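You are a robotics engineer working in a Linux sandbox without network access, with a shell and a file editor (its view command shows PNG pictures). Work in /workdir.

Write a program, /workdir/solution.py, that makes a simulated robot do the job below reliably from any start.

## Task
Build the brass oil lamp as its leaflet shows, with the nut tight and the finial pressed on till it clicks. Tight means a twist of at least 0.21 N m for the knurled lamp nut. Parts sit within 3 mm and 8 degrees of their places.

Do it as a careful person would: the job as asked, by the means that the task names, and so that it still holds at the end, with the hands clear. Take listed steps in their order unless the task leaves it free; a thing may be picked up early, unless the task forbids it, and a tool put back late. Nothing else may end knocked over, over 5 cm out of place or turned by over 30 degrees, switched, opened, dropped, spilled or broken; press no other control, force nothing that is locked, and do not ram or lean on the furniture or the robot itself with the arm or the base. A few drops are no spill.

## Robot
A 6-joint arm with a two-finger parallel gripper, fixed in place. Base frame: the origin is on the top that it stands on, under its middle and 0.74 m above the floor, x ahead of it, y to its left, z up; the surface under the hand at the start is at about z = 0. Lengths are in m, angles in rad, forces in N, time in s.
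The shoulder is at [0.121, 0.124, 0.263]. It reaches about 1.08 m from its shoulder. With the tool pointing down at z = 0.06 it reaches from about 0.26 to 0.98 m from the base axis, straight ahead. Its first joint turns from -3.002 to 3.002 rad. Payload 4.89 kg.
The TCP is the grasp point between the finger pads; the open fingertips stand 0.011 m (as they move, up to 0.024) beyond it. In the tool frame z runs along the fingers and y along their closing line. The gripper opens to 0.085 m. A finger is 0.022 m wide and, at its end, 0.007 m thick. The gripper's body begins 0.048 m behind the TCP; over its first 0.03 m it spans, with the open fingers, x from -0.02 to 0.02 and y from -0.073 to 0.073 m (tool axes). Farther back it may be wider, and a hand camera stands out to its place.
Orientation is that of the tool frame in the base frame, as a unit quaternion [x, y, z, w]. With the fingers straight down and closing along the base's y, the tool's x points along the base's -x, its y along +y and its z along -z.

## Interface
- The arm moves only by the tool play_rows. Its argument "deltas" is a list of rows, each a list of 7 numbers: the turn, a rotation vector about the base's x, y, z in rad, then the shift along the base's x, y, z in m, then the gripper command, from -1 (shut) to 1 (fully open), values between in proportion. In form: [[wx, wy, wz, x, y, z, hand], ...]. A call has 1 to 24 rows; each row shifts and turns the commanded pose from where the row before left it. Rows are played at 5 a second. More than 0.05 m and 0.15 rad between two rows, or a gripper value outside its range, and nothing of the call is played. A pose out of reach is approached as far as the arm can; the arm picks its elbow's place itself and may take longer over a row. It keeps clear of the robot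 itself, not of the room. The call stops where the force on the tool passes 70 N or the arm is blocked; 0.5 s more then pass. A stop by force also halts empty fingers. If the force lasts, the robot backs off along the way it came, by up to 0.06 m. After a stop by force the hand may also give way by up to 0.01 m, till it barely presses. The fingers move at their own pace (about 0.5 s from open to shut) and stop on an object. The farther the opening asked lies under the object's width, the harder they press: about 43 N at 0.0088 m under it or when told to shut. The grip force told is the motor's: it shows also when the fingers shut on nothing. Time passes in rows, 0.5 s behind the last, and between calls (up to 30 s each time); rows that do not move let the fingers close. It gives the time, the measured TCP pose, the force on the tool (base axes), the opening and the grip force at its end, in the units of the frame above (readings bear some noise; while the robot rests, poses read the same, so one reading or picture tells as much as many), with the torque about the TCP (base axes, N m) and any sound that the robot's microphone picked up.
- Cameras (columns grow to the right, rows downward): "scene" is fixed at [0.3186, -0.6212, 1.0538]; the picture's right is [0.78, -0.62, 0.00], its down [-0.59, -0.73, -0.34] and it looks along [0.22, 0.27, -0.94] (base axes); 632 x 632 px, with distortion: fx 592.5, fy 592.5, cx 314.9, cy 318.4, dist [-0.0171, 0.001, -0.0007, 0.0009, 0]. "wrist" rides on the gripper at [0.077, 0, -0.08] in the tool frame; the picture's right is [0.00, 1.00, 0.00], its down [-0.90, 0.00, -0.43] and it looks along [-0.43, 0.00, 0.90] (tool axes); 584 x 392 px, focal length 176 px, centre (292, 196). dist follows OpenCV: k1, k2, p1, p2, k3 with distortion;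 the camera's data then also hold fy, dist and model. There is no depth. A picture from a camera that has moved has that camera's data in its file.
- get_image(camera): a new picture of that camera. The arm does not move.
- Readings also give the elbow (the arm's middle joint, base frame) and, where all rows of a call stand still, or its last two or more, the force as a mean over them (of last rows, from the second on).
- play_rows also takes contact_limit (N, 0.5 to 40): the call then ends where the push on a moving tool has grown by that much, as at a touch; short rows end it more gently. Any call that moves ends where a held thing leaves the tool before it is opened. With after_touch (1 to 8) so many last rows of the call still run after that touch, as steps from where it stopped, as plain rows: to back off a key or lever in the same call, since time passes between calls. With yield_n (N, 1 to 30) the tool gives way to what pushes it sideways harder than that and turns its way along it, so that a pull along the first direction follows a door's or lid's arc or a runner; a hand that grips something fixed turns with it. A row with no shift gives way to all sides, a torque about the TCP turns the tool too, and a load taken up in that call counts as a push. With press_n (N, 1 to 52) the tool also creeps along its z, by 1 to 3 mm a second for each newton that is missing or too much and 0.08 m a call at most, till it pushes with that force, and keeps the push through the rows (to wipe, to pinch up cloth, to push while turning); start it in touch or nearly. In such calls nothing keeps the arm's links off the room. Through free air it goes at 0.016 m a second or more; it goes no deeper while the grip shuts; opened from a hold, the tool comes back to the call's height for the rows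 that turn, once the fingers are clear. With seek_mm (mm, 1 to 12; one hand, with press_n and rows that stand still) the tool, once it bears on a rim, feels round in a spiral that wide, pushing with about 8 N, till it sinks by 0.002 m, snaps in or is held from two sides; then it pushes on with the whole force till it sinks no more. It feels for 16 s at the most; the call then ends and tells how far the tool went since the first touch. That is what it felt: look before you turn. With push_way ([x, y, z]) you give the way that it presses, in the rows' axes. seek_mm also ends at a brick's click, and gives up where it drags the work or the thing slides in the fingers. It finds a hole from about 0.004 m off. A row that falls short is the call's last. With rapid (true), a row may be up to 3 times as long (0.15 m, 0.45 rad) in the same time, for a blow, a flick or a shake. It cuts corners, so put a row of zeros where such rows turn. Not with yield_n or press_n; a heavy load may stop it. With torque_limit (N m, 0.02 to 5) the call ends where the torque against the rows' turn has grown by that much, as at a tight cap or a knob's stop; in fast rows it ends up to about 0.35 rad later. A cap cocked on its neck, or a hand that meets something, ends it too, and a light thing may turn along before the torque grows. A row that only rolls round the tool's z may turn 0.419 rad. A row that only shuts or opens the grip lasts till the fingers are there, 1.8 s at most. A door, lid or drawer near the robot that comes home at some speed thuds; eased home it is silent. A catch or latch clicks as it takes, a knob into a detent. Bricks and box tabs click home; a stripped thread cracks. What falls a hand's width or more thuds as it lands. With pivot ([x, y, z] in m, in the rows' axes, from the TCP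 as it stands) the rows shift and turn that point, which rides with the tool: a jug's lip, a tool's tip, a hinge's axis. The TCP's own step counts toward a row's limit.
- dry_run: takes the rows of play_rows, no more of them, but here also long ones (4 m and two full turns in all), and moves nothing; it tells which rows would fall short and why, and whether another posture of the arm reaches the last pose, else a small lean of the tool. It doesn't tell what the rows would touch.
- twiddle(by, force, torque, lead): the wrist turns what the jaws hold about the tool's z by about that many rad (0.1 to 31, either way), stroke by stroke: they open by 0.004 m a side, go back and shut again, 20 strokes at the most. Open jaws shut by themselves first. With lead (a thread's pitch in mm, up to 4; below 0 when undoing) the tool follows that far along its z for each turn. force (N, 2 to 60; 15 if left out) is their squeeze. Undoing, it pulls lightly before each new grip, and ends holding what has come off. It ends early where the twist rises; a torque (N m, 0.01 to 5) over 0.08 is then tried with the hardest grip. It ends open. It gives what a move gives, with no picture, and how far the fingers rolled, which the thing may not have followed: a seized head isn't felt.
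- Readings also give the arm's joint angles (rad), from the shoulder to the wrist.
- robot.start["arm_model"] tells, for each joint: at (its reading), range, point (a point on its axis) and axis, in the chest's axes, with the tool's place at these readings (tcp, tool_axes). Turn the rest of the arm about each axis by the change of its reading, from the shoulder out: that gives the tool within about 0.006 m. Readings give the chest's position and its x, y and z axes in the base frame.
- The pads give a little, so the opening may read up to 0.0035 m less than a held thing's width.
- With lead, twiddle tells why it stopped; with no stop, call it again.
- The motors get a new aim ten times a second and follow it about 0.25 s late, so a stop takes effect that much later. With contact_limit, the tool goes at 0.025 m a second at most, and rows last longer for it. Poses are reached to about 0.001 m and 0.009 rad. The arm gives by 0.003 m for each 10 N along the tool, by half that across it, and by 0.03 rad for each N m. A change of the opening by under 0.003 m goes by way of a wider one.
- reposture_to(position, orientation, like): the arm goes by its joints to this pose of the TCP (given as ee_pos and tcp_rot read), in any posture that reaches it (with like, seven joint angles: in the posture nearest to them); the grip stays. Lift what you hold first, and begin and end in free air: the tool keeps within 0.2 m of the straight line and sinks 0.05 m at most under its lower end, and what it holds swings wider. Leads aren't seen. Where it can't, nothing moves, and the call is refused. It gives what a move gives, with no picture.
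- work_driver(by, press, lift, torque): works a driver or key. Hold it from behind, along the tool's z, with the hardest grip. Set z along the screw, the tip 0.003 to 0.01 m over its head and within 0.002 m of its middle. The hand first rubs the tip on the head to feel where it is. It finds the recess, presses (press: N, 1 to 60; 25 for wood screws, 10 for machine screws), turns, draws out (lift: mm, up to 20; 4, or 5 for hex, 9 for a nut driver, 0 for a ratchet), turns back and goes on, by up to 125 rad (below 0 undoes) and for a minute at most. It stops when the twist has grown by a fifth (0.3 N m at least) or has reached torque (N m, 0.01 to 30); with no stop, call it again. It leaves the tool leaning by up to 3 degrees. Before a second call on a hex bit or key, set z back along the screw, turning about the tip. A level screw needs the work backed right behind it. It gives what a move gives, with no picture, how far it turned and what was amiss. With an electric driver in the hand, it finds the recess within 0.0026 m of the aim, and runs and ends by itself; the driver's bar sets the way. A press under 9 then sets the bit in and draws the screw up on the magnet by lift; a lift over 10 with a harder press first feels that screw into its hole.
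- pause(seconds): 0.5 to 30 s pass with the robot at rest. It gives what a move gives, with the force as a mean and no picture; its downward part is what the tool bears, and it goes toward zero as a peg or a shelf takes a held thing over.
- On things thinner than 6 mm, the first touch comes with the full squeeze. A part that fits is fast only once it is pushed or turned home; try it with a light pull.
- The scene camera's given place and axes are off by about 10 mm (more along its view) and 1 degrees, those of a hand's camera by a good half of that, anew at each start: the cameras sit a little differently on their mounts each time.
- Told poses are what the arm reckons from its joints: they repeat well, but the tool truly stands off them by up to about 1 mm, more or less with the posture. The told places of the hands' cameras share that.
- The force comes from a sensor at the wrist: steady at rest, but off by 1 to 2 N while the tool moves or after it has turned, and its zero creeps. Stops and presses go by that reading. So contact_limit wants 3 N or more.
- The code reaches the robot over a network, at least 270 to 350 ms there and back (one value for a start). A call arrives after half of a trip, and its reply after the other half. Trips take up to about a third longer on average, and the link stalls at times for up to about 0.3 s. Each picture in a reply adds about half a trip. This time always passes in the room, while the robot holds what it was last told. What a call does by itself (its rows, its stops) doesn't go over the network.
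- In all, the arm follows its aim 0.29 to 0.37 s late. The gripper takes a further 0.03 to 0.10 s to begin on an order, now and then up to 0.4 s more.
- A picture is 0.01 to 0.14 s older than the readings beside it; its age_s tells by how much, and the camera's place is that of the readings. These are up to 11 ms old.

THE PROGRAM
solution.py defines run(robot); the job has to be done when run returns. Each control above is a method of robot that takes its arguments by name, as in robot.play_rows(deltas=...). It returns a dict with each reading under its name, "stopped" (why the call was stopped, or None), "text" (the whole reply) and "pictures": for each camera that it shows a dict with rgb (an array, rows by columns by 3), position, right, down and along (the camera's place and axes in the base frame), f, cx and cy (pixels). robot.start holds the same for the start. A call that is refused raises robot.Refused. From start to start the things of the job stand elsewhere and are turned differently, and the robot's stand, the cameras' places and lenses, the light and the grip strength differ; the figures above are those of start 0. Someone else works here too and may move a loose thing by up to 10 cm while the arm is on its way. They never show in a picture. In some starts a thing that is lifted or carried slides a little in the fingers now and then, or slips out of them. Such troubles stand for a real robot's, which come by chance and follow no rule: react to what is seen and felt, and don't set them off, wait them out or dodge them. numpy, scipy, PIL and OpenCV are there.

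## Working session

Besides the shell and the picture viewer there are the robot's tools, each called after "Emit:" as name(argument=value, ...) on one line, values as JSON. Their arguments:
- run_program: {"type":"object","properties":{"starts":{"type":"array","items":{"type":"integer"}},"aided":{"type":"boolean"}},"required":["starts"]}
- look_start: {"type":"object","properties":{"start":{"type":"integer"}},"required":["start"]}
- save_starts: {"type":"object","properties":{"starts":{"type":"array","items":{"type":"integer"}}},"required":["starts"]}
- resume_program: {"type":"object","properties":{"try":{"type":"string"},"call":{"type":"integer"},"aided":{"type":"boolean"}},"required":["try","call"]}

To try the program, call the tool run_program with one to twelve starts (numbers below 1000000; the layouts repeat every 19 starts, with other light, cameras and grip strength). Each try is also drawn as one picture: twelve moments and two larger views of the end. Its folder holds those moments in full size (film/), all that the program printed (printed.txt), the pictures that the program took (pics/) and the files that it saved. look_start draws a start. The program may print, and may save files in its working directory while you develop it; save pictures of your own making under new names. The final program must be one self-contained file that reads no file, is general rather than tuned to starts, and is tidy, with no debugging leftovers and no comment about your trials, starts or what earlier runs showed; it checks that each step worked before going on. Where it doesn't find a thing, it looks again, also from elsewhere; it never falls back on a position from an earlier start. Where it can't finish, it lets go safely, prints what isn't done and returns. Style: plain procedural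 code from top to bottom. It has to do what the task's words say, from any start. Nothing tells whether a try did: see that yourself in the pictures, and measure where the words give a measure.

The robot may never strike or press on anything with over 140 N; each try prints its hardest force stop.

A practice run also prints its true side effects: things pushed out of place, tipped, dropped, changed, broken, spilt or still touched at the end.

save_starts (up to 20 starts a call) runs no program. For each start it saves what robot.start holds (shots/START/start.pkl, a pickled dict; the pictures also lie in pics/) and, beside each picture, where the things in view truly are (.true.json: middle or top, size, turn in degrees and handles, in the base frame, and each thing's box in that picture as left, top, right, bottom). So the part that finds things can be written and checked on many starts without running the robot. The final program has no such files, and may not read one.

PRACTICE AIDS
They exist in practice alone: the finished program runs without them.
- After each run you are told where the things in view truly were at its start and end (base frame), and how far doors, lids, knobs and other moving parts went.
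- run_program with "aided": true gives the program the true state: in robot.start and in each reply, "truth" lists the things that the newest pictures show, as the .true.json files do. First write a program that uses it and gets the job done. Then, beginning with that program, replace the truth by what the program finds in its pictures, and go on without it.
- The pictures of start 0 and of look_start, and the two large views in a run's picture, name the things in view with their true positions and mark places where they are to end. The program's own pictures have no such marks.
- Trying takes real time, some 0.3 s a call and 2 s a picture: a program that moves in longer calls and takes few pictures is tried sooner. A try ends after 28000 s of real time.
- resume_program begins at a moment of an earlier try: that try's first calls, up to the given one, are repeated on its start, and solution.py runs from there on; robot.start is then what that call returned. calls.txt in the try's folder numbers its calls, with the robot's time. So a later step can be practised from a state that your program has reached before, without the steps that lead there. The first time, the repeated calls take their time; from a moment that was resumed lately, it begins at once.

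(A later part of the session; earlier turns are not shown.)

```bash
cd /workdir && cat src/a_arm.py
```

```text
"""Build the brass oil lamp.

The hand camera finds the parts and the rod. Each part is taken with its axis upright, lowered to its seat and
only then let go. Low on the rod the hand leans, so that the rod passes beside it.

A stance is (x, y, z, yaw, lean): the place of the TCP, the bearing of the hand's camera side, and how far the
hand leans to that side. The fingers always close along a level line.
"""
import re
from collections import Counter, namedtuple
from contextlib import suppress
from itertools import dropwhile
from types import SimpleNamespace

import cv2
import numpy as np
from scipy.optimize import least_squares, linear_sum_assignment
from scipy.spatial.transform import Rotation

UP = np.array([0.0, 0.0, 1.0])


def kind(tint, outline, hole, width, waist, tips):
    """Shape of a part, given in mm: rings (radius, height) of its outline, whether it has a hole on top, and the
    width at which, the height at which and the height down to which the fingers take it."""
    outline = np.array(outline) / 1000
    return SimpleNamespace(tint=tint, outline=outline, hole=hole, width=width / 1000, waist=waist / 1000,
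                           tips=tips / 1000, radius=outline[:, 0].max(), height=outline[:, 1].max())


KINDS = {
    "foot": kind("brass", [(59.5, 0), (60, 5), (45, 15), (30, 22), (12, 26)], False, 120, 5, 2),
    "collar": kind("brass", [(23.5, 0), (23.5, 7.5), (11.5, 14)], True, 48, 6, 2.5),
    "large baluster": kind("brass", [(10, 0), (14.5, 5), (18.5, 13), (19, 19), (15.5, 27), (11, 32)], True, 40, 16, 6),
    "large tier": kind("brass", [(73.5, 0), (74, 4), (12, 16)], True, 24, 12, 5.5),
    "cup": kind("brass", [(10, 0), (16.5, 18.5), (17.2, 28)], False, 35, 24, 17),
    "red bead": kind("red", [(11, 0), (15.5, 5), (16, 11), (12.5, 17)], True, 32, 8.5, 2),
    "small baluster": kind("brass", [(10, 0), (13, 10), (13, 14), (10.5, 24)], True, 28, 12, 4),
    "small tier": kind("brass", [(51, 0), (51.5, 4), (12, 16)], True, 24, 12, 6),
    "green bead": kind("green", [(10.5, 0), (14.5, 6), (15, 11), (12, 17)], True, 32, 8.5, 3),
    "blue disc": kind("blue", [(21, 0), (21.2, 7.5), (10, 13.3)], True, 42, 5, 2),
    "nut": kind("brass", [(9, 0), (12.5, 3.5), (13.7, 13.2)], True, 29, 8, 3),
    "finial": kind("brass", [(7.5, 0), (11, 14), (10.5, 20.5), (4.2, 30), (0.5, 34)], False, 24, 16, 8),
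}
ROD_RADIUS, ROD_TOP, ROD_THREAD = 0.004, 0.2005, 0.029
HOLE_RADIUS, RIM_RADIUS, MARK_SEEN = 0.0042, 0.0168, 0.2
PINS = {"large tier": (6, 0.06), "small tier": (4, 0.04)}
REVERSIBLE = ("large baluster", "small baluster", "red bead", "green bead")
PLATE, PIN_TOP = 0.004, 0.013

SHOULDER = np.array([0.06, 0.0, 0.263])
UPPER_ARM, FOREARM, WRIST_SIDE, WRIST_OUT, TOOL_LENGTH = 0.425, 0.392, 0.134, 0.1, 0.242
FULL_OPENING, HALF_FINGER = 0.085, 0.011
FAR, WIDE_BERTH, LINK_BERTH, TIGHTEST = 0.05, 0.03, 0.008, -0.004

Post = namedtuple("Post", "x y radius top bottom", defaults=[-1.0])
MAST, PEDESTAL = Post(-0.09, -0.17, 0.03, 1.0), Post(0.0, 0.0, 0.12, 0.08)


class Trouble(Exception):
    """A step that could not be done."""


class NoWay(Trouble):
    """A place that the arm can't get to."""


class DeadEnd(Exception):
    """Something that trying again won't mend."""


# ---------------------------------------------------------------- the arm's shape

def unit(vectors):
    return vectors / np.linalg.norm(vectors, axis=-1, keepdims=True)


def bearing(angle):
    return np.stack([np.cos(angle), np.sin(angle), np.zeros_like(angle)], -1)


def heading(vector):
    return np.arctan2(vector[1], vector[0])


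def wrap(angle):
    return (angle + np.pi) % (2 * np.pi) - np.pi


def attitude(yaw, lean):
    """The tool's axes, as columns."""
    side, cos, sin = bearing(yaw), np.cos(lean)[..., None], np.sin(lean)[..., None]
    x, z = side * cos - UP * sin, -UP * cos - side * sin
    return np.stack([x, np.cross(z, x), z], -1)


def posture(stances):
    """Inverse kinematics: first joint, last joint, how far the stance lies within reach, and balls that cover the arm."""
    axes = attitude(stances[:, 3], stances[:, 4])
    x, z = axes[..., 0], axes[..., 2]
    wrist = stances[:, :3] - TOOL_LENGTH * z - SHOULDER
    spread = np.hypot(wrist[:, 0], wrist[:, 1])
    swing = np.arctan2(wrist[:, 1], wrist[:, 0]) - np.arcsin(np.minimum(WRIST_SIDE / spread, 1))
    ahead, left = bearing(swing), bearing(swing + np.pi / 2)
    out = unit(np.cross(z, left))
    joint = wrist - WRIST_OUT * out
    far, high = (joint * ahead).sum(1), joint[:, 2]
    bend = np.arccos(np.clip((far ** 2 + high ** 2 - UPPER_ARM ** 2 - FOREARM ** 2) / (2 * UPPER_ARM * FOREARM), -1, 1))
    pitch = np.arctan2(far, high) - np.arctan2(FOREARM * np.sin(bend), UPPER_ARM + FOREARM * np.cos(bend))
    roll = np.arctan2((x * np.cross(out, z)).sum(1), -(x * out).sum(1))
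    span = np.hypot(far, high)
    slack = np.min([3 * (UPPER_ARM + FOREARM - 0.001 - span), span - 0.165, spread - 0.245, 0.4 * (pitch + 0.75),
                    0.2 * (2.98 - abs(roll)), 0.2 * (2.9 - abs(swing)), np.hypot(*(stances[:, :2] - SHOULDER[:2]).T) - 0.19], 0)
    elbow = UPPER_ARM * (ahead * np.sin(pitch)[:, None] + UP * np.cos(pitch)[:, None])
    forearm_end = joint - WRIST_SIDE * left
    links = [(0.5 * elbow + 0.138 * left, elbow + 0.138 * left, 0.062), (elbow, forearm_end, 0.047),
             (0.2 * elbow + 0.8 * forearm_end - 0.02 * left, joint, 0.064), (joint - 0.02 * out, wrist + 0.02 * out, 0.052),
             (wrist - 0.03 * z, wrist + 0.07 * z, 0.047), (wrist + 0.07 * z, wrist + 0.118 * z, 0.036)]
    steps = np.linspace(0, 1, 7)[:, None]
    balls = np.concatenate([a[:, None] + steps * (b - a)[:, None] for a, b, _ in links], 1) + SHOULDER
    return swing, roll, slack, balls, np.repeat([radius for _, _, radius in links], len(steps))


def fingertip(opening):
    """How far the fingertips stand beyond the TCP."""
    return np.sqrt(0.0572 ** 2 - (opening / 2 - 0.0053) ** 2) - 0.0324


def block(low, high, step):
    ticks = [np.linspace(a, b, int(np.ceil((b - a) / step)) + 1) for a, b in zip(low, high)]
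    return np.stack(np.meshgrid(*ticks), -1).reshape(-1, 3)


def hand_points(opening):
    """Points that fill the hand, in tool axes, each with the room that it needs round it."""
    y, z = opening / 2, fingertip(opening)
    rings = block((0, 0, -0.12), (2 * np.pi, 0, -0.078), 0.25)
    pieces = [(block((-HALF_FINGER, y, z - 0.04), (HALF_FINGER, y + 0.008, z), 0.008), 0.0),
              (block((-0.02, y + 0.002, z - 0.055), (0.02, y + 0.03, z - 0.04), 0.015), 0.002),
              (block((-0.02, 0, -0.078), (0.02, 0.073, -0.048), 0.01)[::2], 0.0),
              (block((-0.02, 0, -0.048), (0.02, 0.01, -0.048), 0.005), -0.003),
              (0.0375 * bearing(rings[:, 0]) + rings[:, 2:] * UP, 0.0),
              (block((-0.052, 0, -0.118), (-0.034, 0.018, -0.075), 0.009), 0.0),
              (block((0.066, 0, -0.112), (0.095, 0.018, -0.075), 0.015), 0.004),
              (block((0.036, 0, -0.125), (0.07, 0.01, -0.105), 0.02), 0.004)]
    points = np.vstack([piece for piece, _ in pieces])
    room = np.concatenate([np.full(len(piece), need) for piece, need in pieces])
    return np.vstack([points, points * [1, -1, 1]]), np.tile(room, 2)


def upright(part):
    return part.axis[2] > 0.99


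def post(part):
    """An upright cylinder round a part."""
    shape, (x, y, z) = KINDS[part.kind], part.place
    if abs(part.axis[2]) < 0.99:
        return Post(x, y, np.hypot(shape.radius, 0.4 * shape.height), z + 2 * shape.radius)
    if part.kind in PINS and not part.loose:
        return Post(x, y, shape.radius, z + PIN_TOP, z)
    return Post(x, y, shape.radius, z + shape.height, z if part.kind == "cup" and not part.loose else -1.0)


def clearance(s, stances, opening, skip=None, load=None):
    """The smallest gap between the robot and the room in each stance; -1 where the stance is out of reach."""
    _, _, slack, balls, radii = posture(stances)
    result, reachable = np.full(len(stances), -1.0), slack > 0
    stances, balls = stances[reachable], balls[reachable]
    hand, room = hand_points(opening)
    load = np.zeros((0, 3)) if load is None else load
    carried = stances[:, None, :3] + np.vstack([load, hand]) @ attitude(stances[:, 3], stances[:, 4]).transpose(0, 2, 1)
    points = np.concatenate([carried, balls], 1).astype(np.float32)
    x, y, z = np.ascontiguousarray(points.transpose(2, 0, 1))
    gaps = np.where(np.linalg.norm(points - stances[:, None, :3], axis=2) > 0.09, z, FAR).astype(np.float32)
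    gaps[:, :len(load)] = FAR
    posts = [post(part) for part in s.parts if part is not skip] + s.posts + [MAST, PEDESTAL]
    if s.rod is not None:
        posts.append(Post(*s.rod[:2], ROD_RADIUS, ROD_TOP))
    for post_x, post_y, radius, top, bottom in posts:
        near = (abs(x - post_x) < radius + 0.1) & (abs(y - post_y) < radius + 0.1) & (z < top + 0.1)
        beside, above = np.hypot(x[near] - post_x, y[near] - post_y) - radius, np.maximum(z[near] - top, bottom - z[near])
        gap = np.where((beside > 0) & (above > 0), np.hypot(beside, above), np.maximum(beside, above))
        gaps[near] = np.minimum(gaps[near], gap)
    gaps[:, -len(radii):] -= LINK_BERTH
    for normals, offsets in s.solids:
        gaps = np.minimum(gaps, np.max([points @ normal - offset for normal, offset in zip(normals, offsets)], 0))
    result[reachable] = np.minimum((gaps - np.r_[np.zeros(len(load)), room, radii]).min(1, initial=FAR), slack[reachable])
    return result


def solid(axes, origin, low, high):
    """A box with the given axes (rows), as the planes that bound it."""
    normals = np.vstack([axes, -axes])
    return normals.astype(np.float32), (normals @ origin + np.r_[high, np.negative(low)]).astype(np.float32)


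# ---------------------------------------------------------------- moving

def tool_pose(s):
    return np.array(s.reply["ee_pos"]), Rotation.from_quat(s.reply["tcp_rot"]).as_matrix()


def present_stance(s):
    position, axes = tool_pose(s)
    return np.r_[position, np.arctan2(axes[0, 1], -axes[1, 1]), np.arctan2(-axes[2, 0], -axes[2, 2])]


def moved(stances, offsets):
    return stances + offsets @ np.eye(3, 5)


def raised(stances, height):
    return moved(stances, height * UP)


def play(s, rows, **options):
    """Play rows of (turn, shift) with the present grip command; tell whether they all ran."""
    command = float(np.clip(2 * s.command / FULL_OPENING - 1, -1, 1))
    rows = [[float(value) for value in row] + [command] for row in rows]
    for first in range(0, len(rows), 24):
        s.reply = s.robot.play_rows(deltas=rows[first:first + 24], **options)
        if s.reply["stopped"]:
            return False
        if any("out of reach" in reading for reading in s.reply):
            raise NoWay("the arm does not reach there")
    return True


def shift(s, offset, step=0.03, **options):
    count = int(np.linalg.norm(offset) / step) + 1
    return play(s, [np.r_[0, 0, 0, offset / count]] * count, **options)


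def set_fingers(s, opening):
    s.command = opening
    play(s, [np.zeros(6)] * 2)


def rows_through(s, stances):
    position, axes = tool_pose(s)
    rows = []
    for stance in stances:
        next_axes = attitude(stance[3], stance[4])
        rows.append(np.r_[Rotation.from_matrix(next_axes @ axes.T).as_rotvec(), stance[:3] - position])
        position, axes = stance[:3], next_axes
    return rows


def to_polar(stance):
    """A stance about the first joint's axis, its yaw counted in whole turns as the last joint has it."""
    swing, roll = posture(stance[None])[:2]
    yaw = swing[0] - roll[0] + np.pi
    x, y = stance[:2] - SHOULDER[:2]
    return np.array([np.hypot(x, y), np.arctan2(y, x), stance[2], yaw + wrap(stance[3] - yaw), stance[4]])


def from_polar(polar):
    return np.c_[SHOULDER[:2] + polar[:, :1] * bearing(polar[:, 1])[:, :2], polar[:, 2:]]


def path_through(corners, fineness=1):
    """Stances through corners in polar form, `fineness` to a row; the hand slows down at each corner."""
    path = []
    for a, b in zip(corners, corners[1:]):
        change = abs(b - a)
        length = np.linalg.norm(change[:3] * [1, max(a[0], b[0]), 1])
        count = int(fineness * max(length / 0.04, np.hypot(*change[3:]) / 0.13))
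        if length + change[3:].sum() > 0.002:
            steps = np.r_[np.arange(1, count + 2) / (count + 1), 1]
            path.append(from_polar(a + steps[:, None] * (b - a)))
    return np.vstack(path) if path else from_polar(corners[-1][None])


def lifted(polar, height):
    """The polar stance at no less than this height, drawn in as far as the reach demands."""
    trials = np.tile(np.r_[polar[:2], max(height, polar[2]), polar[3:]], (40, 1))
    trials[:, 0] -= np.arange(40) * 0.005
    return trials[(posture(from_polar(trials))[2] > 0.01).argmax()]


def travel(s, goal, opening=None):
    """Go to a stance by a short way that keeps well clear of things; a part is carried no higher than need be."""
    start, end = to_polar(present_stance(s)), to_polar(goal)
    width = max(s.reply["grip_width"], opening or 0)
    tightest = clearance(s, np.array([present_stance(s), goal]), width, s.held, s.load)
    ways = [[start, end]] + [[start, lifted(start, height), lifted(end, height), end]
                             for height in (0.12, 0.19, 0.26, 0.32, 0.4)]
    for _ in range(60 if s.solids else 0):
        scatter = s.random.uniform(-1, 1, (2, 5)) * [0.12, 0.2, 0, 0, 0]
        heights = s.random.uniform(0.1, 0.42, 2)
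        ways.append([start, lifted(start + scatter[0], heights[0]), lifted(end + scatter[1], heights[1]), end])
    best_cost, best_gap, best = np.inf, -1, None
    for number, corners in enumerate(ways):
        path = path_through(corners, 3)
        gaps = clearance(s, path, width, s.held, s.load)
        cost = (np.maximum(WIDE_BERTH - gaps, 0) ** 2 + 2e-6 + 1e-4 * path[:, 2] ** 2 * (s.held is not None)).sum()
        if cost < best_cost and gaps.min() > min(tightest[0] - 0.002, max(tightest[1], TIGHTEST) - 0.002, 0):
            best_cost, best_gap, best = cost, gaps.min(), corners
        if best_gap >= WIDE_BERTH or (number >= 5 and best_gap > min(0.8 * tightest.min(), tightest.min() - 0.001, 0.015)):
            break
    if best is None:
        raise NoWay("no clear way for the arm")
    s.command = s.command if opening is None else opening
    if not play(s, rows_through(s, path_through(best))):
        raise Trouble(f"the arm was stopped on its way ({s.reply['stopped']})")


def settle(s, goal, within=0.0004):
    """Close in on a nearby stance. The arm ignores tiny steps, so each correction rides on a short lift."""
    for gain in (1, 1, 0.7, 0.6, 0.5):
        row = rows_through(s, [goal])[0]
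        if np.linalg.norm(row[3:5]) < within and abs(row[5]) < 0.001 and np.linalg.norm(row[:3]) < 0.012:
            return
        lift = np.r_[0, 0, 0, 0.008 * UP]
        count = int(max(np.linalg.norm(row[3:]) / 0.03, np.linalg.norm(row[:3]) / 0.1)) + 1
        play(s, [(gain * row + lift) / count] * count + [np.zeros(6), -lift])


# ---------------------------------------------------------------- choosing how to hold a part

YAWS = np.radians(np.arange(0, 360, 7.5))
LEANS = np.radians([0, 6, 12, 18, 24, 30, 36, 39, 42, 46, 50])
SWING = (-1.1, 0.81)


def pinching_stances(point, width, depth, yaws, lean):
    """Stances in which the pads meet a thing of this width at `point` and reach down by `depth` below it."""
    cos, sin, tip = np.cos(lean), abs(np.sin(lean)), fingertip(width)
    near = depth * sin / cos
    far = min(depth * cos / max(sin, 1e-6), 2 * HALF_FINGER / cos - near)
    along = (HALF_FINGER * cos - tip * sin + (near - far) / 2) * np.sign(lean)
    height = HALF_FINGER * sin + tip * cos - depth
    return np.c_[point - along * bearing(yaws) + height * UP, yaws, np.full(len(yaws), lean)]


def holding_stances(name, place, yaws, lean):
    """Stances in which the pads meet the waist of an upright part whose underside is at `place`."""
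    shape = KINDS[name]
    return pinching_stances(place + shape.waist * UP, shape.width, shape.waist - shape.tips, yaws, lean)


def best_holds(s, part, place, opening, rises, leans=LEANS):
    """For each lean: the stance with most room for holding the part at `place` and straight above, and that room."""
    holds = []
    for lean in leans:
        stances = holding_stances(part.kind, place, YAWS, lean)
        gaps = clearance(s, stances, opening, part)
        for rise in rises:
            free = gaps > 0
            gaps[free] = np.minimum(gaps[free], clearance(s, raised(stances[free], rise), opening, part))
        scores = np.minimum(gaps, 0.008) + 0.1 * np.minimum(gaps, 0.03) - 0.0008 * abs(posture(stances)[1] - s.roll)
        holds.append((gaps[scores.argmax()], stances[scores.argmax()]))
    return holds
```

```bash
cd /workdir && cat src/b_eye.py
```

```text
# ---------------------------------------------------------------- pictures

LIKE_ENOUGH, UNMISTAKABLE, POSE_SEEN, ROD_SEEN, CUP_SEEN = 0.42, 0.6, 0.45, 0.38, 0.4
COMPASS = bearing(np.linspace(0, 2 * np.pi, 48, endpoint=False))


def ramp(values, low, high):
    return np.clip((values - low) / (high - low), 0, 1)


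def project(view, points):
    local = (points - view.position) @ view.axes
    return view.centre + view.focal * local[..., :2] / np.maximum(local[..., 2:], 0.005)


def displaced(view, place, height, offset):
    """The place, on the same level, at which a mark `height` above it shows `offset` pixels away."""
    ray = view.axes @ np.r_[(project(view, place + height * UP) + offset - view.centre) / view.focal, 1]
    return view.position + ray * (place[2] + height - view.position[2]) / ray[2] - height * UP


def sample(image, pixels):
    grid = pixels.reshape(-1, pixels.shape[-2], 2).astype(np.float32)
    values = [cv2.remap(image, grid[first:first + 30000], None, cv2.INTER_LINEAR) for first in range(0, len(grid), 30000)]
    return np.concatenate(values).reshape(pixels.shape[:-1] + image.shape[2:])


def correct(view, mount):
    """Put the camera where it truly sits: `mount` is its shift and turn from the told place, in its own axes."""
    view.position = view.told_position + view.told_axes @ mount[:3]
    view.axes = view.told_axes @ Rotation.from_rotvec(mount[3:]).as_matrix()


def hide(view, bodies):
    """Mark as unseen the pixels that the hand or one of these convex bodies covers."""
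    view.seen = np.ones(view.rgb.shape[:2], np.float32)
    for points in view.hand + bodies:
        ahead = points[(points - view.position) @ view.axes[:, 2] > 0.02]
        if len(ahead) > 2:
            cv2.fillConvexPoly(view.seen, cv2.convexHull(project(view, ahead).round().astype(np.int32)), 0)
    return view


def make_view(s, picture):
    position, tool = tool_pose(s)
    y, z = s.reply["grip_width"] / 2, fingertip(s.reply["grip_width"])
    spare = 0.0 if s.calibrated else 0.008
    finger = [block(np.subtract(low, spare), np.add(high, spare), 1)
              for low, high in (((-0.012, y, -0.048), (0.012, y + 0.009, z)), ((-0.02, y, -0.06), (0.02, y + 0.032, z - 0.036)))]
    hand = finger + [piece * [1, -1, 1] for piece in finger] + [block((-0.02, -0.073, -0.07), (0.02, 0.073, -0.04), 1)]
    axes = Rotation.from_matrix(np.stack([picture["right"], picture["down"], picture["along"]], 1)).as_matrix()
    rgb = cv2.GaussianBlur(picture["rgb"].astype(np.float32), (0, 0), 0.5)
    view = SimpleNamespace(rgb=rgb, logs=np.log(rgb + 8), told_position=np.array(picture["position"]), told_axes=axes,
                           focal=picture["f"], centre=np.array([picture["cx"], picture["cy"]]) - 0.5,
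                           hand=[position + piece @ tool.T for piece in hand], masks={})
    correct(view, s.mount)
    return hide(view, [])


def take_view(s):
    return make_view(s, s.robot.get_image(camera="wrist")["pictures"]["wrist"])


def mask(s, view, tint):
    """How surely each pixel has this tint. Hues are reckoned from the table's wood; glare counts as brass."""
    if tint not in view.masks:
        warm, yellow = (-np.diff(view.logs, axis=2) - s.wood).transpose(2, 0, 1)
        if tint == "brass":
            share = np.maximum(ramp(yellow - warm, 0.08, 0.36) * ramp(warm, -0.6, -0.4), ramp(view.rgb[..., 1], 215, 245))
        elif tint == "red":
            share = ramp(warm - yellow, 0.25, 0.65)
        elif tint == "green":
            share = ramp(yellow - warm, 0.3, 0.8) * ramp(-warm, 0.4, 0.7)
        else:
            share = ramp(-warm - yellow, 0.65, 1.1)
        view.masks[tint] = share.astype(np.float32)
    return view.masks[tint]


def slide(view, image, pixels, normals, weights, reach, cap):
    """Slide a closed curve over an image to where it answers best; return that shift and the answer.

    The answer is a weighted sum of the image just inside, on and just outside the curve."""
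    seen = sample(view.seen, pixels[None])[0] > 0.99
    if seen.mean() < 0.4:
        return np.zeros(2), 0.0
    probes = pixels[seen] + np.array([-1.2, 0, 1.2])[:, None, None] * normals[seen]
    best = np.zeros(2)
    for span, step in ((min(reach, 25), 0.8), (0.8, 0.2), (0.15, 0.05)):
        shifts = best + block((-span, -span, 0), (span, span, 0), step)[:, :2]
        answers = np.clip(np.einsum("j,ijk->ik", weights, sample(image, shifts[:, None, None] + probes)), -cap, cap).mean(1)
        best = shifts[answers.argmax()]
    return best, float(answers.max()) / cap


def outward(pixels):
    """The normals of a closed curve."""
    tangents = np.roll(pixels, 1, 0) - np.roll(pixels, -1, 0)
    normals = unit(tangents[:, ::-1] * [1, -1] + 1e-9)
    return normals * np.sign((normals * (pixels - pixels.mean(0))).sum())


def pixels_per_metre(view, point):
    return view.focal / max((point - view.position) @ view.axes[:, 2], 0.005)


def match_outline(s, view, name, place, reach):
    """How many pixels from `place` the outline of such a part fits, and how well (0 to 1)."""
    shape = KINDS[name]
    pixels = project(view, place + np.vstack([radius * COMPASS + height * UP for radius, height in shape.outline]))
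    normals = COMPASS[:, :2]
    pixels = pixels[(pixels @ normals.T).argmax(0)] + 0.4 * normals
    return slide(view, mask(s, view, shape.tint), pixels, normals, [1, 0, -1], reach * pixels_per_metre(view, place), 1)


def match_mark(view, name, place, reach):
    """How many pixels from `place` the part's sharpest mark, its dark hole or a cup's bright rim, fits, and how well."""
    shape = KINDS[name]
    top = place + shape.height * UP
    radius, weights, cap = (HOLE_RADIUS, [-1, 0, 1], 1.5) if shape.hole else (RIM_RADIUS, [-0.5, 1, -0.5], 0.2)
    pixels = project(view, top + radius * COMPASS)
    light = view.logs.max(2) if shape.hole else np.ascontiguousarray(view.logs[..., 1])
    return slide(view, light, pixels, outward(pixels), weights, reach * pixels_per_metre(view, top), cap)


def edges(view):
    """The edges in a view as vectors at twice their angle, so that it doesn't matter which side is the brighter."""
    across, down = (cv2.Sobel(view.logs, cv2.CV_32F, *order, scale=1 / 8) for order in ((1, 0), (0, 1)))
    field = ((across + 1j * down) ** 2).sum(2)
    field = field / (abs(field) + 0.01) * cv2.erode(view.seen, np.ones((3, 3)))
    return np.dstack([field.real, field.imag]).astype(np.float32)


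def unmoved(pattern, view, reach=14):
    """Whether a pattern of edges shows in this view where it did before."""
    pattern = pattern[reach:-reach, reach:-reach]
    likeness = cv2.matchTemplate(edges(view), pattern, cv2.TM_CCORR) / (pattern ** 2).sum()
    return likeness[reach - 1:reach + 2, reach - 1:reach + 2].max() > max(0.92 * likeness.max(), 0.15)


def has_mark(name):
    return KINDS[name].hole or name == "cup"


def mark_height(name):
    return KINDS[name].height * (1 if has_mark(name) else 0.5)


def sight(s, view, name, place, reach):
    """Match such a part near `place`: its place in this view, how well its outline fits and how well its mark."""
    offset, outline = match_outline(s, view, name, place, reach)
    found = displaced(view, place, KINDS[name].height / 2, offset)
    offset, mark = match_mark(view, name, found, 0.003) if has_mark(name) else (None, 0.0)
    return displaced(view, found, KINDS[name].height, offset) if mark > MARK_SEEN else found, outline, mark


def adjust(s, parts, calibrate=False):
    """Fit the places of parts to their sightings, each a view and a pixel; the camera's mount too if asked."""
    index = np.array([number for number, part in enumerate(parts) for _ in part.sightings])
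    views, pixels = zip(*(sighting for part in parts for sighting in part.sightings))
    marks = np.array([mark_height(part.kind) for part in parts])[index, None] * UP
    rays = (np.array(pixels) - views[0].centre) / views[0].focal
    noise = np.array([0.15 if KINDS[part.kind].hole else 0.4 for part in parts])[index, None] / views[0].focal
    positions, axes = np.array([view.told_position for view in views]), np.array([view.told_axes for view in views])
    start = np.array([part.place for part in parts])

    def misfit(values):
        mount, places = s.mount + values[:6] * calibrate, start + values[6:].reshape(-1, 3)
        local = np.einsum("ni,nij->nj", places[index] + marks - positions, axes) - mount[:3]
        local = local @ Rotation.from_rotvec(mount[3:]).as_matrix()
        return np.r_[((local[:, :2] / local[:, 2:] - rays) / noise).ravel(), values[:6] / 0.02,
                     ((places - start) / [0.1, 0.1, 0.0006]).ravel()]

    values = least_squares(misfit, np.zeros(6 + start.size), loss="soft_l1", x_scale=0.001, max_nfev=60).x
    s.mount = s.mount + values[:6] * calibrate
    for part, change in zip(parts, values[6:].reshape(-1, 3)):
        part.place = part.place + change * [1, 1, 0]


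# ---------------------------------------------------------------- the room

MAT_SIZE = np.array([0.732, 0.294])
LEAFLET_WIDTH, LEAFLET_LENGTH, LEAFLET_LEAN = 0.424, 0.3, np.radians(30)
STAND = ((-0.12, -0.225, 0.07), (0.165, 0.135, 0.105))


def mosaic(views, images, points):
    """The images at these points, blended in favour of steep views, and whether any view sees each point."""
    total, weights = 0, 0
    for view, image in zip(views, images):
        pixels, steepness = project(view, points), unit(view.position - points)[..., 2]
        weight = (sample(view.seen, pixels) > 0.99) * (steepness > 0.45) * steepness ** 6
        total, weights = total + weight * sample(image, pixels), weights + weight
    return (total / np.maximum(weights, 1e-6)).astype(np.float32), weights > 0


def find_mat(s, views):
    """Fit the blue mat; keep its middle, its axes (x along it, away from the robot) and the hue of the wood round it."""
    cell = 0.008
    points = block((-1.3, -1.3, 0), (1.3, 1.3, 0), cell)
    points = points.reshape(int(np.sqrt(len(points))), -1, 3)
    plain = [(abs(view.logs @ np.float32([-1, 2, -1])) < 0.25).astype(np.float32) for view in views]
    seen, covered = mosaic(views, plain, points)
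    blue = mosaic(views, [share * np.clip(view.logs[..., 2] - view.logs[..., 0], -0.6, 0.3)
                          for view, share in zip(views, plain)], points)[0]
    near = points[len(points) // 2 - 55:len(points) // 2 + 56, len(points) // 2 - 55:len(points) // 2 + 56]
    near = near - near[55, 55]
    best = (0.0, None, None)
    for angle in np.radians(np.arange(0, 180, 1.5)):
        axes = np.array([bearing(angle), bearing(angle + np.pi / 2)])
        outside = (abs(near @ axes.T) - MAT_SIZE / 2).max(2)
        means, shares = [], []
        for band in ((outside < 0) & (outside > -0.05), (outside > 0) & (outside < 0.024)):
            kernel = (band / band.sum()).astype(np.float32)
            shares.append(cv2.filter2D(seen, -1, kernel, borderType=cv2.BORDER_CONSTANT))
            means.append(cv2.filter2D(blue, -1, kernel, borderType=cv2.BORDER_CONSTANT) / np.maximum(shares[-1], 1e-3))
        contrast = (means[0] - means[1]) * (np.minimum(*shares) > 0.4)
        if contrast.max() > best[0]:
            best = (contrast.max(), points.reshape(-1, 3)[contrast.argmax()], axes[0])
    contrast, middle, along = best
    if contrast < 0.2:
        return False
    along = along * np.sign(along @ (middle - SHOULDER))
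    s.mat_middle, s.mat_axes = middle, np.array([along, np.cross(UP, along), UP])
    outside = (abs((points - middle) @ s.mat_axes[:2].T) - MAT_SIZE / 2).max(2)
    border = points[(outside > 0.01) & (outside < 0.08) & covered][:, None]
    s.wood = np.array([np.median(mosaic(views, [view.logs[..., k] - view.logs[..., k + 1] for view in views], border)[0])
                       for k in (0, 1)])
    return True


def find_leaflet(s, views):
    """Fit the leaflet that leans beside the mat; turn the mat's y axis toward it. Returns its foot's middle and axes."""
    edge = block((-LEAFLET_WIDTH / 2, 0, 0), (LEAFLET_WIDTH / 2, 0, 0), 0.04)
    flank = block((LEAFLET_WIDTH / 2, 0, 0.02), (LEAFLET_WIDTH / 2, 0, 0.14), 0.03)
    inner = np.vstack([edge + 0.007 * UP, flank - [0.006, 0, 0], flank * [-1, 1, 1] + [0.006, 0, 0]])
    outer = np.vstack([edge - 0.009 * UP, flank + [0.008, 0, 0], flank * [-1, 1, 1] - [0.008, 0, 0]])
    best = (-np.inf, None, None, None)
    for side in (1, -1):
        origins = s.mat_middle + block((-0.16, 0.13, 0), (0.16, 0.25, 0), 0.007) * [1, side, 1] @ s.mat_axes
        for turn in np.radians(np.arange(-9, 9.1, 1.5)):
            along, back, _ = Rotation.from_rotvec(turn * UP).apply(s.mat_axes * [[1], [side], [1]])
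            up = np.sin(LEAFLET_LEAN) * back + np.cos(LEAFLET_LEAN) * UP
            axes = np.array([along, np.cos(LEAFLET_LEAN) * back - np.sin(LEAFLET_LEAN) * UP, up])
            contrast = 0
            for view in views:
                paper, beside = (project(view, origins[:, None] + points @ axes) for points in (inner, outer))
                step = (sample(view.logs, paper) - sample(view.logs, beside)).min(2)
                contrast = contrast + (np.clip(step, -0.3, 0.7) * sample(view.seen, paper) * sample(view.seen, beside)).sum(1)
            if contrast.max() > best[0]:
                best = (contrast.max(), origins[contrast.argmax()], axes, side)
    s.mat_axes[1] *= best[3]
    return best[1:3]


def furnish(s, views):
    """Set down what the arm must keep off: its stand's plate, the leaflet, the wall behind it, the other kit with its leaflet
    beyond the mat's near end, and whatever stands in front of the table."""
    origin, axes = find_leaflet(s, [hide(view, []) for view in views])
    half, depth = LEAFLET_WIDTH / 2 + 0.004, LEAFLET_LENGTH * np.sin(LEAFLET_LEAN) + 0.03
    leaning = solid(axes, origin, (-half, -0.012, -1), (half, 1, 1))
    level = np.array([axes[0], unit(axes[1] * [1, 1, 0]), UP])
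    behind = solid(level, origin, (-half, -0.02, -1), (half, depth, LEAFLET_LENGTH * np.cos(LEAFLET_LEAN) + 0.012))
    end, edge = MAT_SIZE / 2
    s.solids = [solid(np.eye(3), np.zeros(3), np.subtract(STAND[0], 0.012), np.add(STAND[1], 0.012)),
                (np.vstack([leaning[0][4], behind[0]]), np.r_[leaning[1][4], behind[1]]),
                solid(s.mat_axes, s.mat_middle, (-2, edge + 0.22, -1), (2, 2, 2)),
                solid(s.mat_axes, s.mat_middle, (0, -2, -1), (2, -edge - 0.345, 2)),
                solid(s.mat_axes, s.mat_middle, (-2, -edge - 0.03, -1), (-end - 0.1, 2, 0.06)),
                solid(s.mat_axes, s.mat_middle, (-2, edge + 0.02, -1), (-end - 0.05, 2, 0.28))]
    s.screens = [origin + block((-half - 0.008, 0, -0.008), (half + 0.008, 0, LEAFLET_LENGTH + 0.01), 0.02) @ axes,
                 block(*STAND, 0.03)]


# ---------------------------------------------------------------- finding the parts

def in_other_kit(s, place):
    """How surely this place is among the things of the other kit, which stands beyond the mat's near end."""
    along, across = s.mat_axes[:2] @ (place - s.mat_middle)
    return ramp(-MAT_SIZE[0] / 2 - along, 0.03, 0.06) * (abs(across) < MAT_SIZE[1] / 2 + 0.05)


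def find_blobs(s, views):
    """Tinted things on the table, as (tint, place, radius)."""
    cell = 0.002
    xs, ys = np.arange(-0.56, 0.72, cell), np.arange(-0.43, 0.36, cell)
    points = s.mat_middle + xs[None, :, None] * s.mat_axes[0] + ys[:, None, None] * s.mat_axes[1]
    blobs = []
    for tint in ("brass", "red", "green", "blue"):
        share = mosaic(views, [mask(s, view, tint) for view in views], points + 0.012 * UP)[0]
        filled = (cv2.GaussianBlur(share, (0, 0), 1) > 0.45).astype(np.uint8)
        filled = cv2.morphologyEx(filled, cv2.MORPH_CLOSE, cv2.getStructuringElement(cv2.MORPH_ELLIPSE, (7, 7)))
        outlines = cv2.findContours(filled, cv2.RETR_EXTERNAL, cv2.CHAIN_APPROX_NONE)[0]
        depth = cv2.distanceTransform(cv2.drawContours(filled, outlines, -1, 1, -1), cv2.DIST_L2, 5)
        depth = cv2.GaussianBlur(depth, (0, 0), 0.7)
        while depth.max() * cell > 0.006:
            row, column = np.unravel_index(depth.argmax(), depth.shape)
            blobs.append((tint, points[row, column], depth[row, column] * cell + 0.001))
            cv2.circle(depth, (int(column), int(row)), int(depth[row, column] * 1.15 + 6), 0, -1)
    return blobs


def shows(view, name, place):
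    """Whether such a part would be in plain sight in this view."""
    rim = project(view, place + 0.012 * UP + min(KINDS[name].radius, 0.025) * COMPASS)
    return unit(view.position - place)[2] > 0.5 and sample(view.seen, rim[None]).mean() > 0.75


def examine(s, views, name, place, reach):
    """Try such a part near `place`: how well it explains the views, its best place, and the views that show it well."""
    views = sorted((view for view in views if shows(view, name, place)), key=lambda view: np.linalg.norm(view.position - place))[:7]
    if not views:
        return 0.0, place, []
    found, outlines, marks = (np.array(column) for column in zip(*(sight(s, view, name, place, reach) for view in views)))
    scales = np.array([pixels_per_metre(view, place) for view in views])
    scores = outlines + (0.6 * np.minimum(marks, 0.5) if has_mark(name) else 0.15)
    misses = np.linalg.norm(found[:, None] - found, axis=2) * scales
    agreement = np.exp(-0.5 * (misses / (1.5 if s.calibrated else 6)) ** 2) * scores * scales ** 2
    best = agreement[agreement.sum(1).argmax()]
    clear = (outlines > 0.25) & ((marks > MARK_SEEN) | (not has_mark(name))) & (best > 0.1 * scores * scales ** 2)
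    return (best.sum() / (scales ** 2).sum(), np.average(found, 0, np.maximum(best, 1e-9)),
            [(view, project(view, point + mark_height(name) * UP)) for view, point, good in zip(views, found, clear) if good])


def identify(s, views, blobs, names):
    """Share the blobs out among the named parts, taken as standing upright. Returns the parts that found one."""
    trials = {}
    for index, (tint, place, radius) in enumerate(blobs):
        for name in set(names):
            if KINDS[name].tint == tint and abs(radius - KINDS[name].radius) < 0.008 + 0.1 * radius:
                score, found, sightings = examine(s, views, name, place, 0.005 if s.calibrated else 0.012)
                trials[name, index] = SimpleNamespace(kind=name, place=found, sightings=sightings, loose=name != "foot", axis=UP,
                                                      blob=blobs[index], score=score * (1 - in_other_kit(s, place)))
    scores = np.array([[trials[name, index].score if (name, index) in trials else 0 for index in range(len(blobs))]
                       + [LIKE_ENOUGH] * len(names) for name in names])
    chosen = linear_sum_assignment(scores, maximize=True)[1]
    return [trials[pair] for pair in zip(names, chosen) if pair in trials]


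def resting_rings(name, axis):
    """The rings of such a part's outline as it rests at the origin with its axis this way."""
    shape = KINDS[name]
    across = unit(np.cross(axis, [0.36, 0.8, 0.48]))
    circle = COMPASS[:, :1] * across + COMPASS[:, 1:2] * np.cross(axis, across)
    rings = np.array([radius * circle + (height - shape.height / 2) * axis for radius, height in shape.outline])
    return rings - rings[..., 2].min() * UP


def pose_answers(s, view, name, axis, places):
    """For each place: how well a part with this axis fits there, by its outline and the rings on the end that shows."""
    shape, place = KINDS[name], places.mean(0)
    rings = place + resting_rings(name, axis)
    middle = rings.mean((0, 1))
    shifts = (project(view, places - place + middle) - project(view, middle))[:, None]

    def edge_answers(pixels, normals):
        doubled = np.c_[normals[:, 0] ** 2 - normals[:, 1] ** 2, 2 * normals[:, 0] * normals[:, 1]]
        return (sample(view.edges, shifts + pixels) * doubled).sum(2).mean(1)

    pixels, normals = project(view, rings.reshape(-1, 3)), COMPASS[:, :2]
    pixels = pixels[(pixels @ normals.T).argmax(0)] + 0.4 * normals
    inside, outside = (sample(mask(s, view, shape.tint), shifts + pixels + step * normals) for step in (-1.2, 1.2))
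    answers = ((inside - outside) * sample(view.seen, pixels[None])).mean(1) + 0.5 * edge_answers(pixels, normals)
    for ring, facing, holed in ((rings[0], -axis, name != "cup"), (rings[-1], axis, shape.hole)):
        centre = ring.mean(0)
        if unit(view.position - centre) @ facing > 0.3 and np.linalg.norm(ring[0] - centre) > HOLE_RADIUS:
            for circle in [ring] + holed * [centre + HOLE_RADIUS * unit(ring - centre)]:
                pixels = project(view, circle)
                answers += 0.4 * (edge_answers(pixels, outward(pixels)) - 0.2)
    return answers


def match_pose(s, views, name, place):
    """Such a part as it best fits these views near `place`: standing, upside down or on its side."""
    def fit(tilt, turn, places):
        axis = np.sin(tilt) * bearing(turn) + np.cos(tilt) * UP
        answers = np.mean([pose_answers(s, view, name, axis, places) for view in views], 0)
        return SimpleNamespace(kind=name, place=places[answers.argmax()], axis=axis, tilt=tilt, turn=turn, loose=True,
                               score=answers.max())

    for view in views:
        view.edges = edges(view)
    tilts = [] if name in PINS else np.radians([55, 72, 90] + [120] * (name not in REVERSIBLE))
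    poses = [(0.0, 0.0)] + [(np.pi, 0.0)] * (name not in REVERSIBLE) + [(tilt, turn) for tilt in tilts for turn in YAWS[::2]]
    rough = [fit(tilt, turn, place + block((-0.009, -0.009, 0), (0.009, 0.009, 0), 0.001)) for tilt, turn in poses]
    nearby = block((-0.0015, -0.0015, -0.0015), (0.0015, 0.0015, 0), 0.0005)
    fine = [fit(part.tilt + tilt, part.turn + turn, part.place + nearby)
            for part in sorted(rough, key=lambda part: -part.score)[:8]
            for tilt, turn, _ in block((-0.09, -0.09, 0), (0.09, 0.09, 0), 0.09) * (abs(part.axis[2]) < 0.99)]
    part = max(fine, key=lambda part: part.score)
    part.place = part.place * [1, 1, 0]
    return part


def top_part(s):
    return max((part for part in s.parts if not part.loose and part.kind != "cup"), key=lambda part: part.place[2])


def stack_height(s):
    """The height up to which the rod is filled."""
    return top_part(s).place[2] + KINDS[top_part(s).kind].height


def rod_answers(s, view, places):
    """For each place: how well the rod's steel end fits there, grey within and with an edge all round."""
    bare = min(ROD_TOP - stack_height(s), ROD_THREAD)
    rings = np.vstack([radius * COMPASS + (ROD_TOP - depth) * UP
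                       for radius, depth in ((0.003, 0), (ROD_RADIUS, 0.002), (ROD_RADIUS, bare))])
    hull = cv2.convexHull(project(view, places.mean(0) + rings).astype(np.float32))[:, 0]
    lengths = np.linalg.norm(hull - np.roll(hull, 1, 0), axis=1).cumsum()
    steps = np.linspace(0, lengths[-1], 60, endpoint=False)
    pixels = np.stack([np.interp(steps, lengths, column, period=lengths[-1]) for column in hull.T], 1)
    normals, tips = outward(pixels), project(view, np.vstack([places, places.mean(0)]) + (ROD_TOP - 0.4 * bare) * UP)
    core, inside, outside = (sample(view.rgb, (tips[:-1] - tips[-1])[:, None] + pixels + step * normals) for step in (-2, -1, 1))
    contrast = np.sqrt(np.linalg.norm(inside - outside, axis=2) / (20 + (inside + outside).mean(2)))
    cool = np.log((core[..., 2] + 8) / (core[..., 0] + 8)) + s.wood.sum()
    return (contrast * ramp(cool, -0.05, 0.15) * ramp(-cool, -0.9, -0.6)).mean(1)


def match_rod(s, views, place, reach):
    """The place near `place` at which the rod fits these views best, and how well it does in each."""
    for span, step in ((reach, 0.0006), (0.003, 0.0004), (0.0004, 0.0001)):
        places = place + block((-span, -span, 0), (span, span, 0), step)
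        answers = np.array([rod_answers(s, view, places) for view in views])
        best = answers.sum(0).argmax()
        place = places[best]
    return place, answers[:, best]


def find_cups(views, tier):
    """The cups that stand upright on a tier's circle of pins, by their rims in two views at least."""
    radius, trials, cups = PINS[tier.kind][1], [], []
    for place in tier.place + PLATE * UP + radius * COMPASS:
        matches = [match_mark(view, "cup", place, 0.005) for view in views]
        found = [displaced(view, place, KINDS["cup"].height, offset)
                 for view, (offset, answer) in zip(views, matches) if answer > CUP_SEEN]
        if len(found) > 1 and np.ptp(found, axis=0).max() < 0.003:
            trials.append((sum(answer for _, answer in matches), np.mean(found, 0)))
    for _, place in sorted(trials, key=lambda trial: -trial[0]):
        on_circle = abs(np.linalg.norm((place - tier.place)[:2]) - radius) < 0.0035
        if on_circle and all(np.linalg.norm(place - cup.place) > 0.03 for cup in cups):
            cups.append(SimpleNamespace(kind="cup", place=place, axis=UP, loose=False))
    return cups


def pin_angle(views, name, place):
    """The bearing of a tier's first pin, and how clearly it stands out. Pins are the spots on their circle that
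    remain once the thin engraved lines are closed up."""
    count, radius = PINS[name]
    angles = np.radians(np.arange(0, 360, 0.25))
    spots = 0
    for view in views:
        scale = pixels_per_metre(view, place) * 0.001
        smooth = cv2.morphologyEx(view.logs, cv2.MORPH_CLOSE, np.ones((3, 3), np.uint8))
        detail = np.linalg.norm(cv2.GaussianBlur(smooth, (0, 0), 0.7 * scale) - cv2.GaussianBlur(smooth, (0, 0), 3 * scale), axis=2)
        detail = cv2.GaussianBlur(np.minimum(detail, 0.4), (0, 0), 1.2 * scale)
        pixels = project(view, place + radius * bearing(angles) + np.linspace(PLATE + 0.002, PIN_TOP, 4)[:, None, None] * UP)
        spots = spots + ((sample(detail, pixels) - np.median(sample(detail, pixels))) * sample(view.seen, pixels)).mean(0)
    spots = spots.reshape(count, -1).mean(0)
    turns = wrap((angles[:len(spots)] - angles[spots.argmax()]) * count) / count
    peak = np.maximum(spots - (spots.max() + np.median(spots)) / 2, 0) * (abs(turns) < 0.006 / radius)
    rival = spots[abs(turns) > 0.009 / radius].max()
    return angles[spots.argmax()] + np.average(turns, weights=peak), 1 - rival / spots.max()
```

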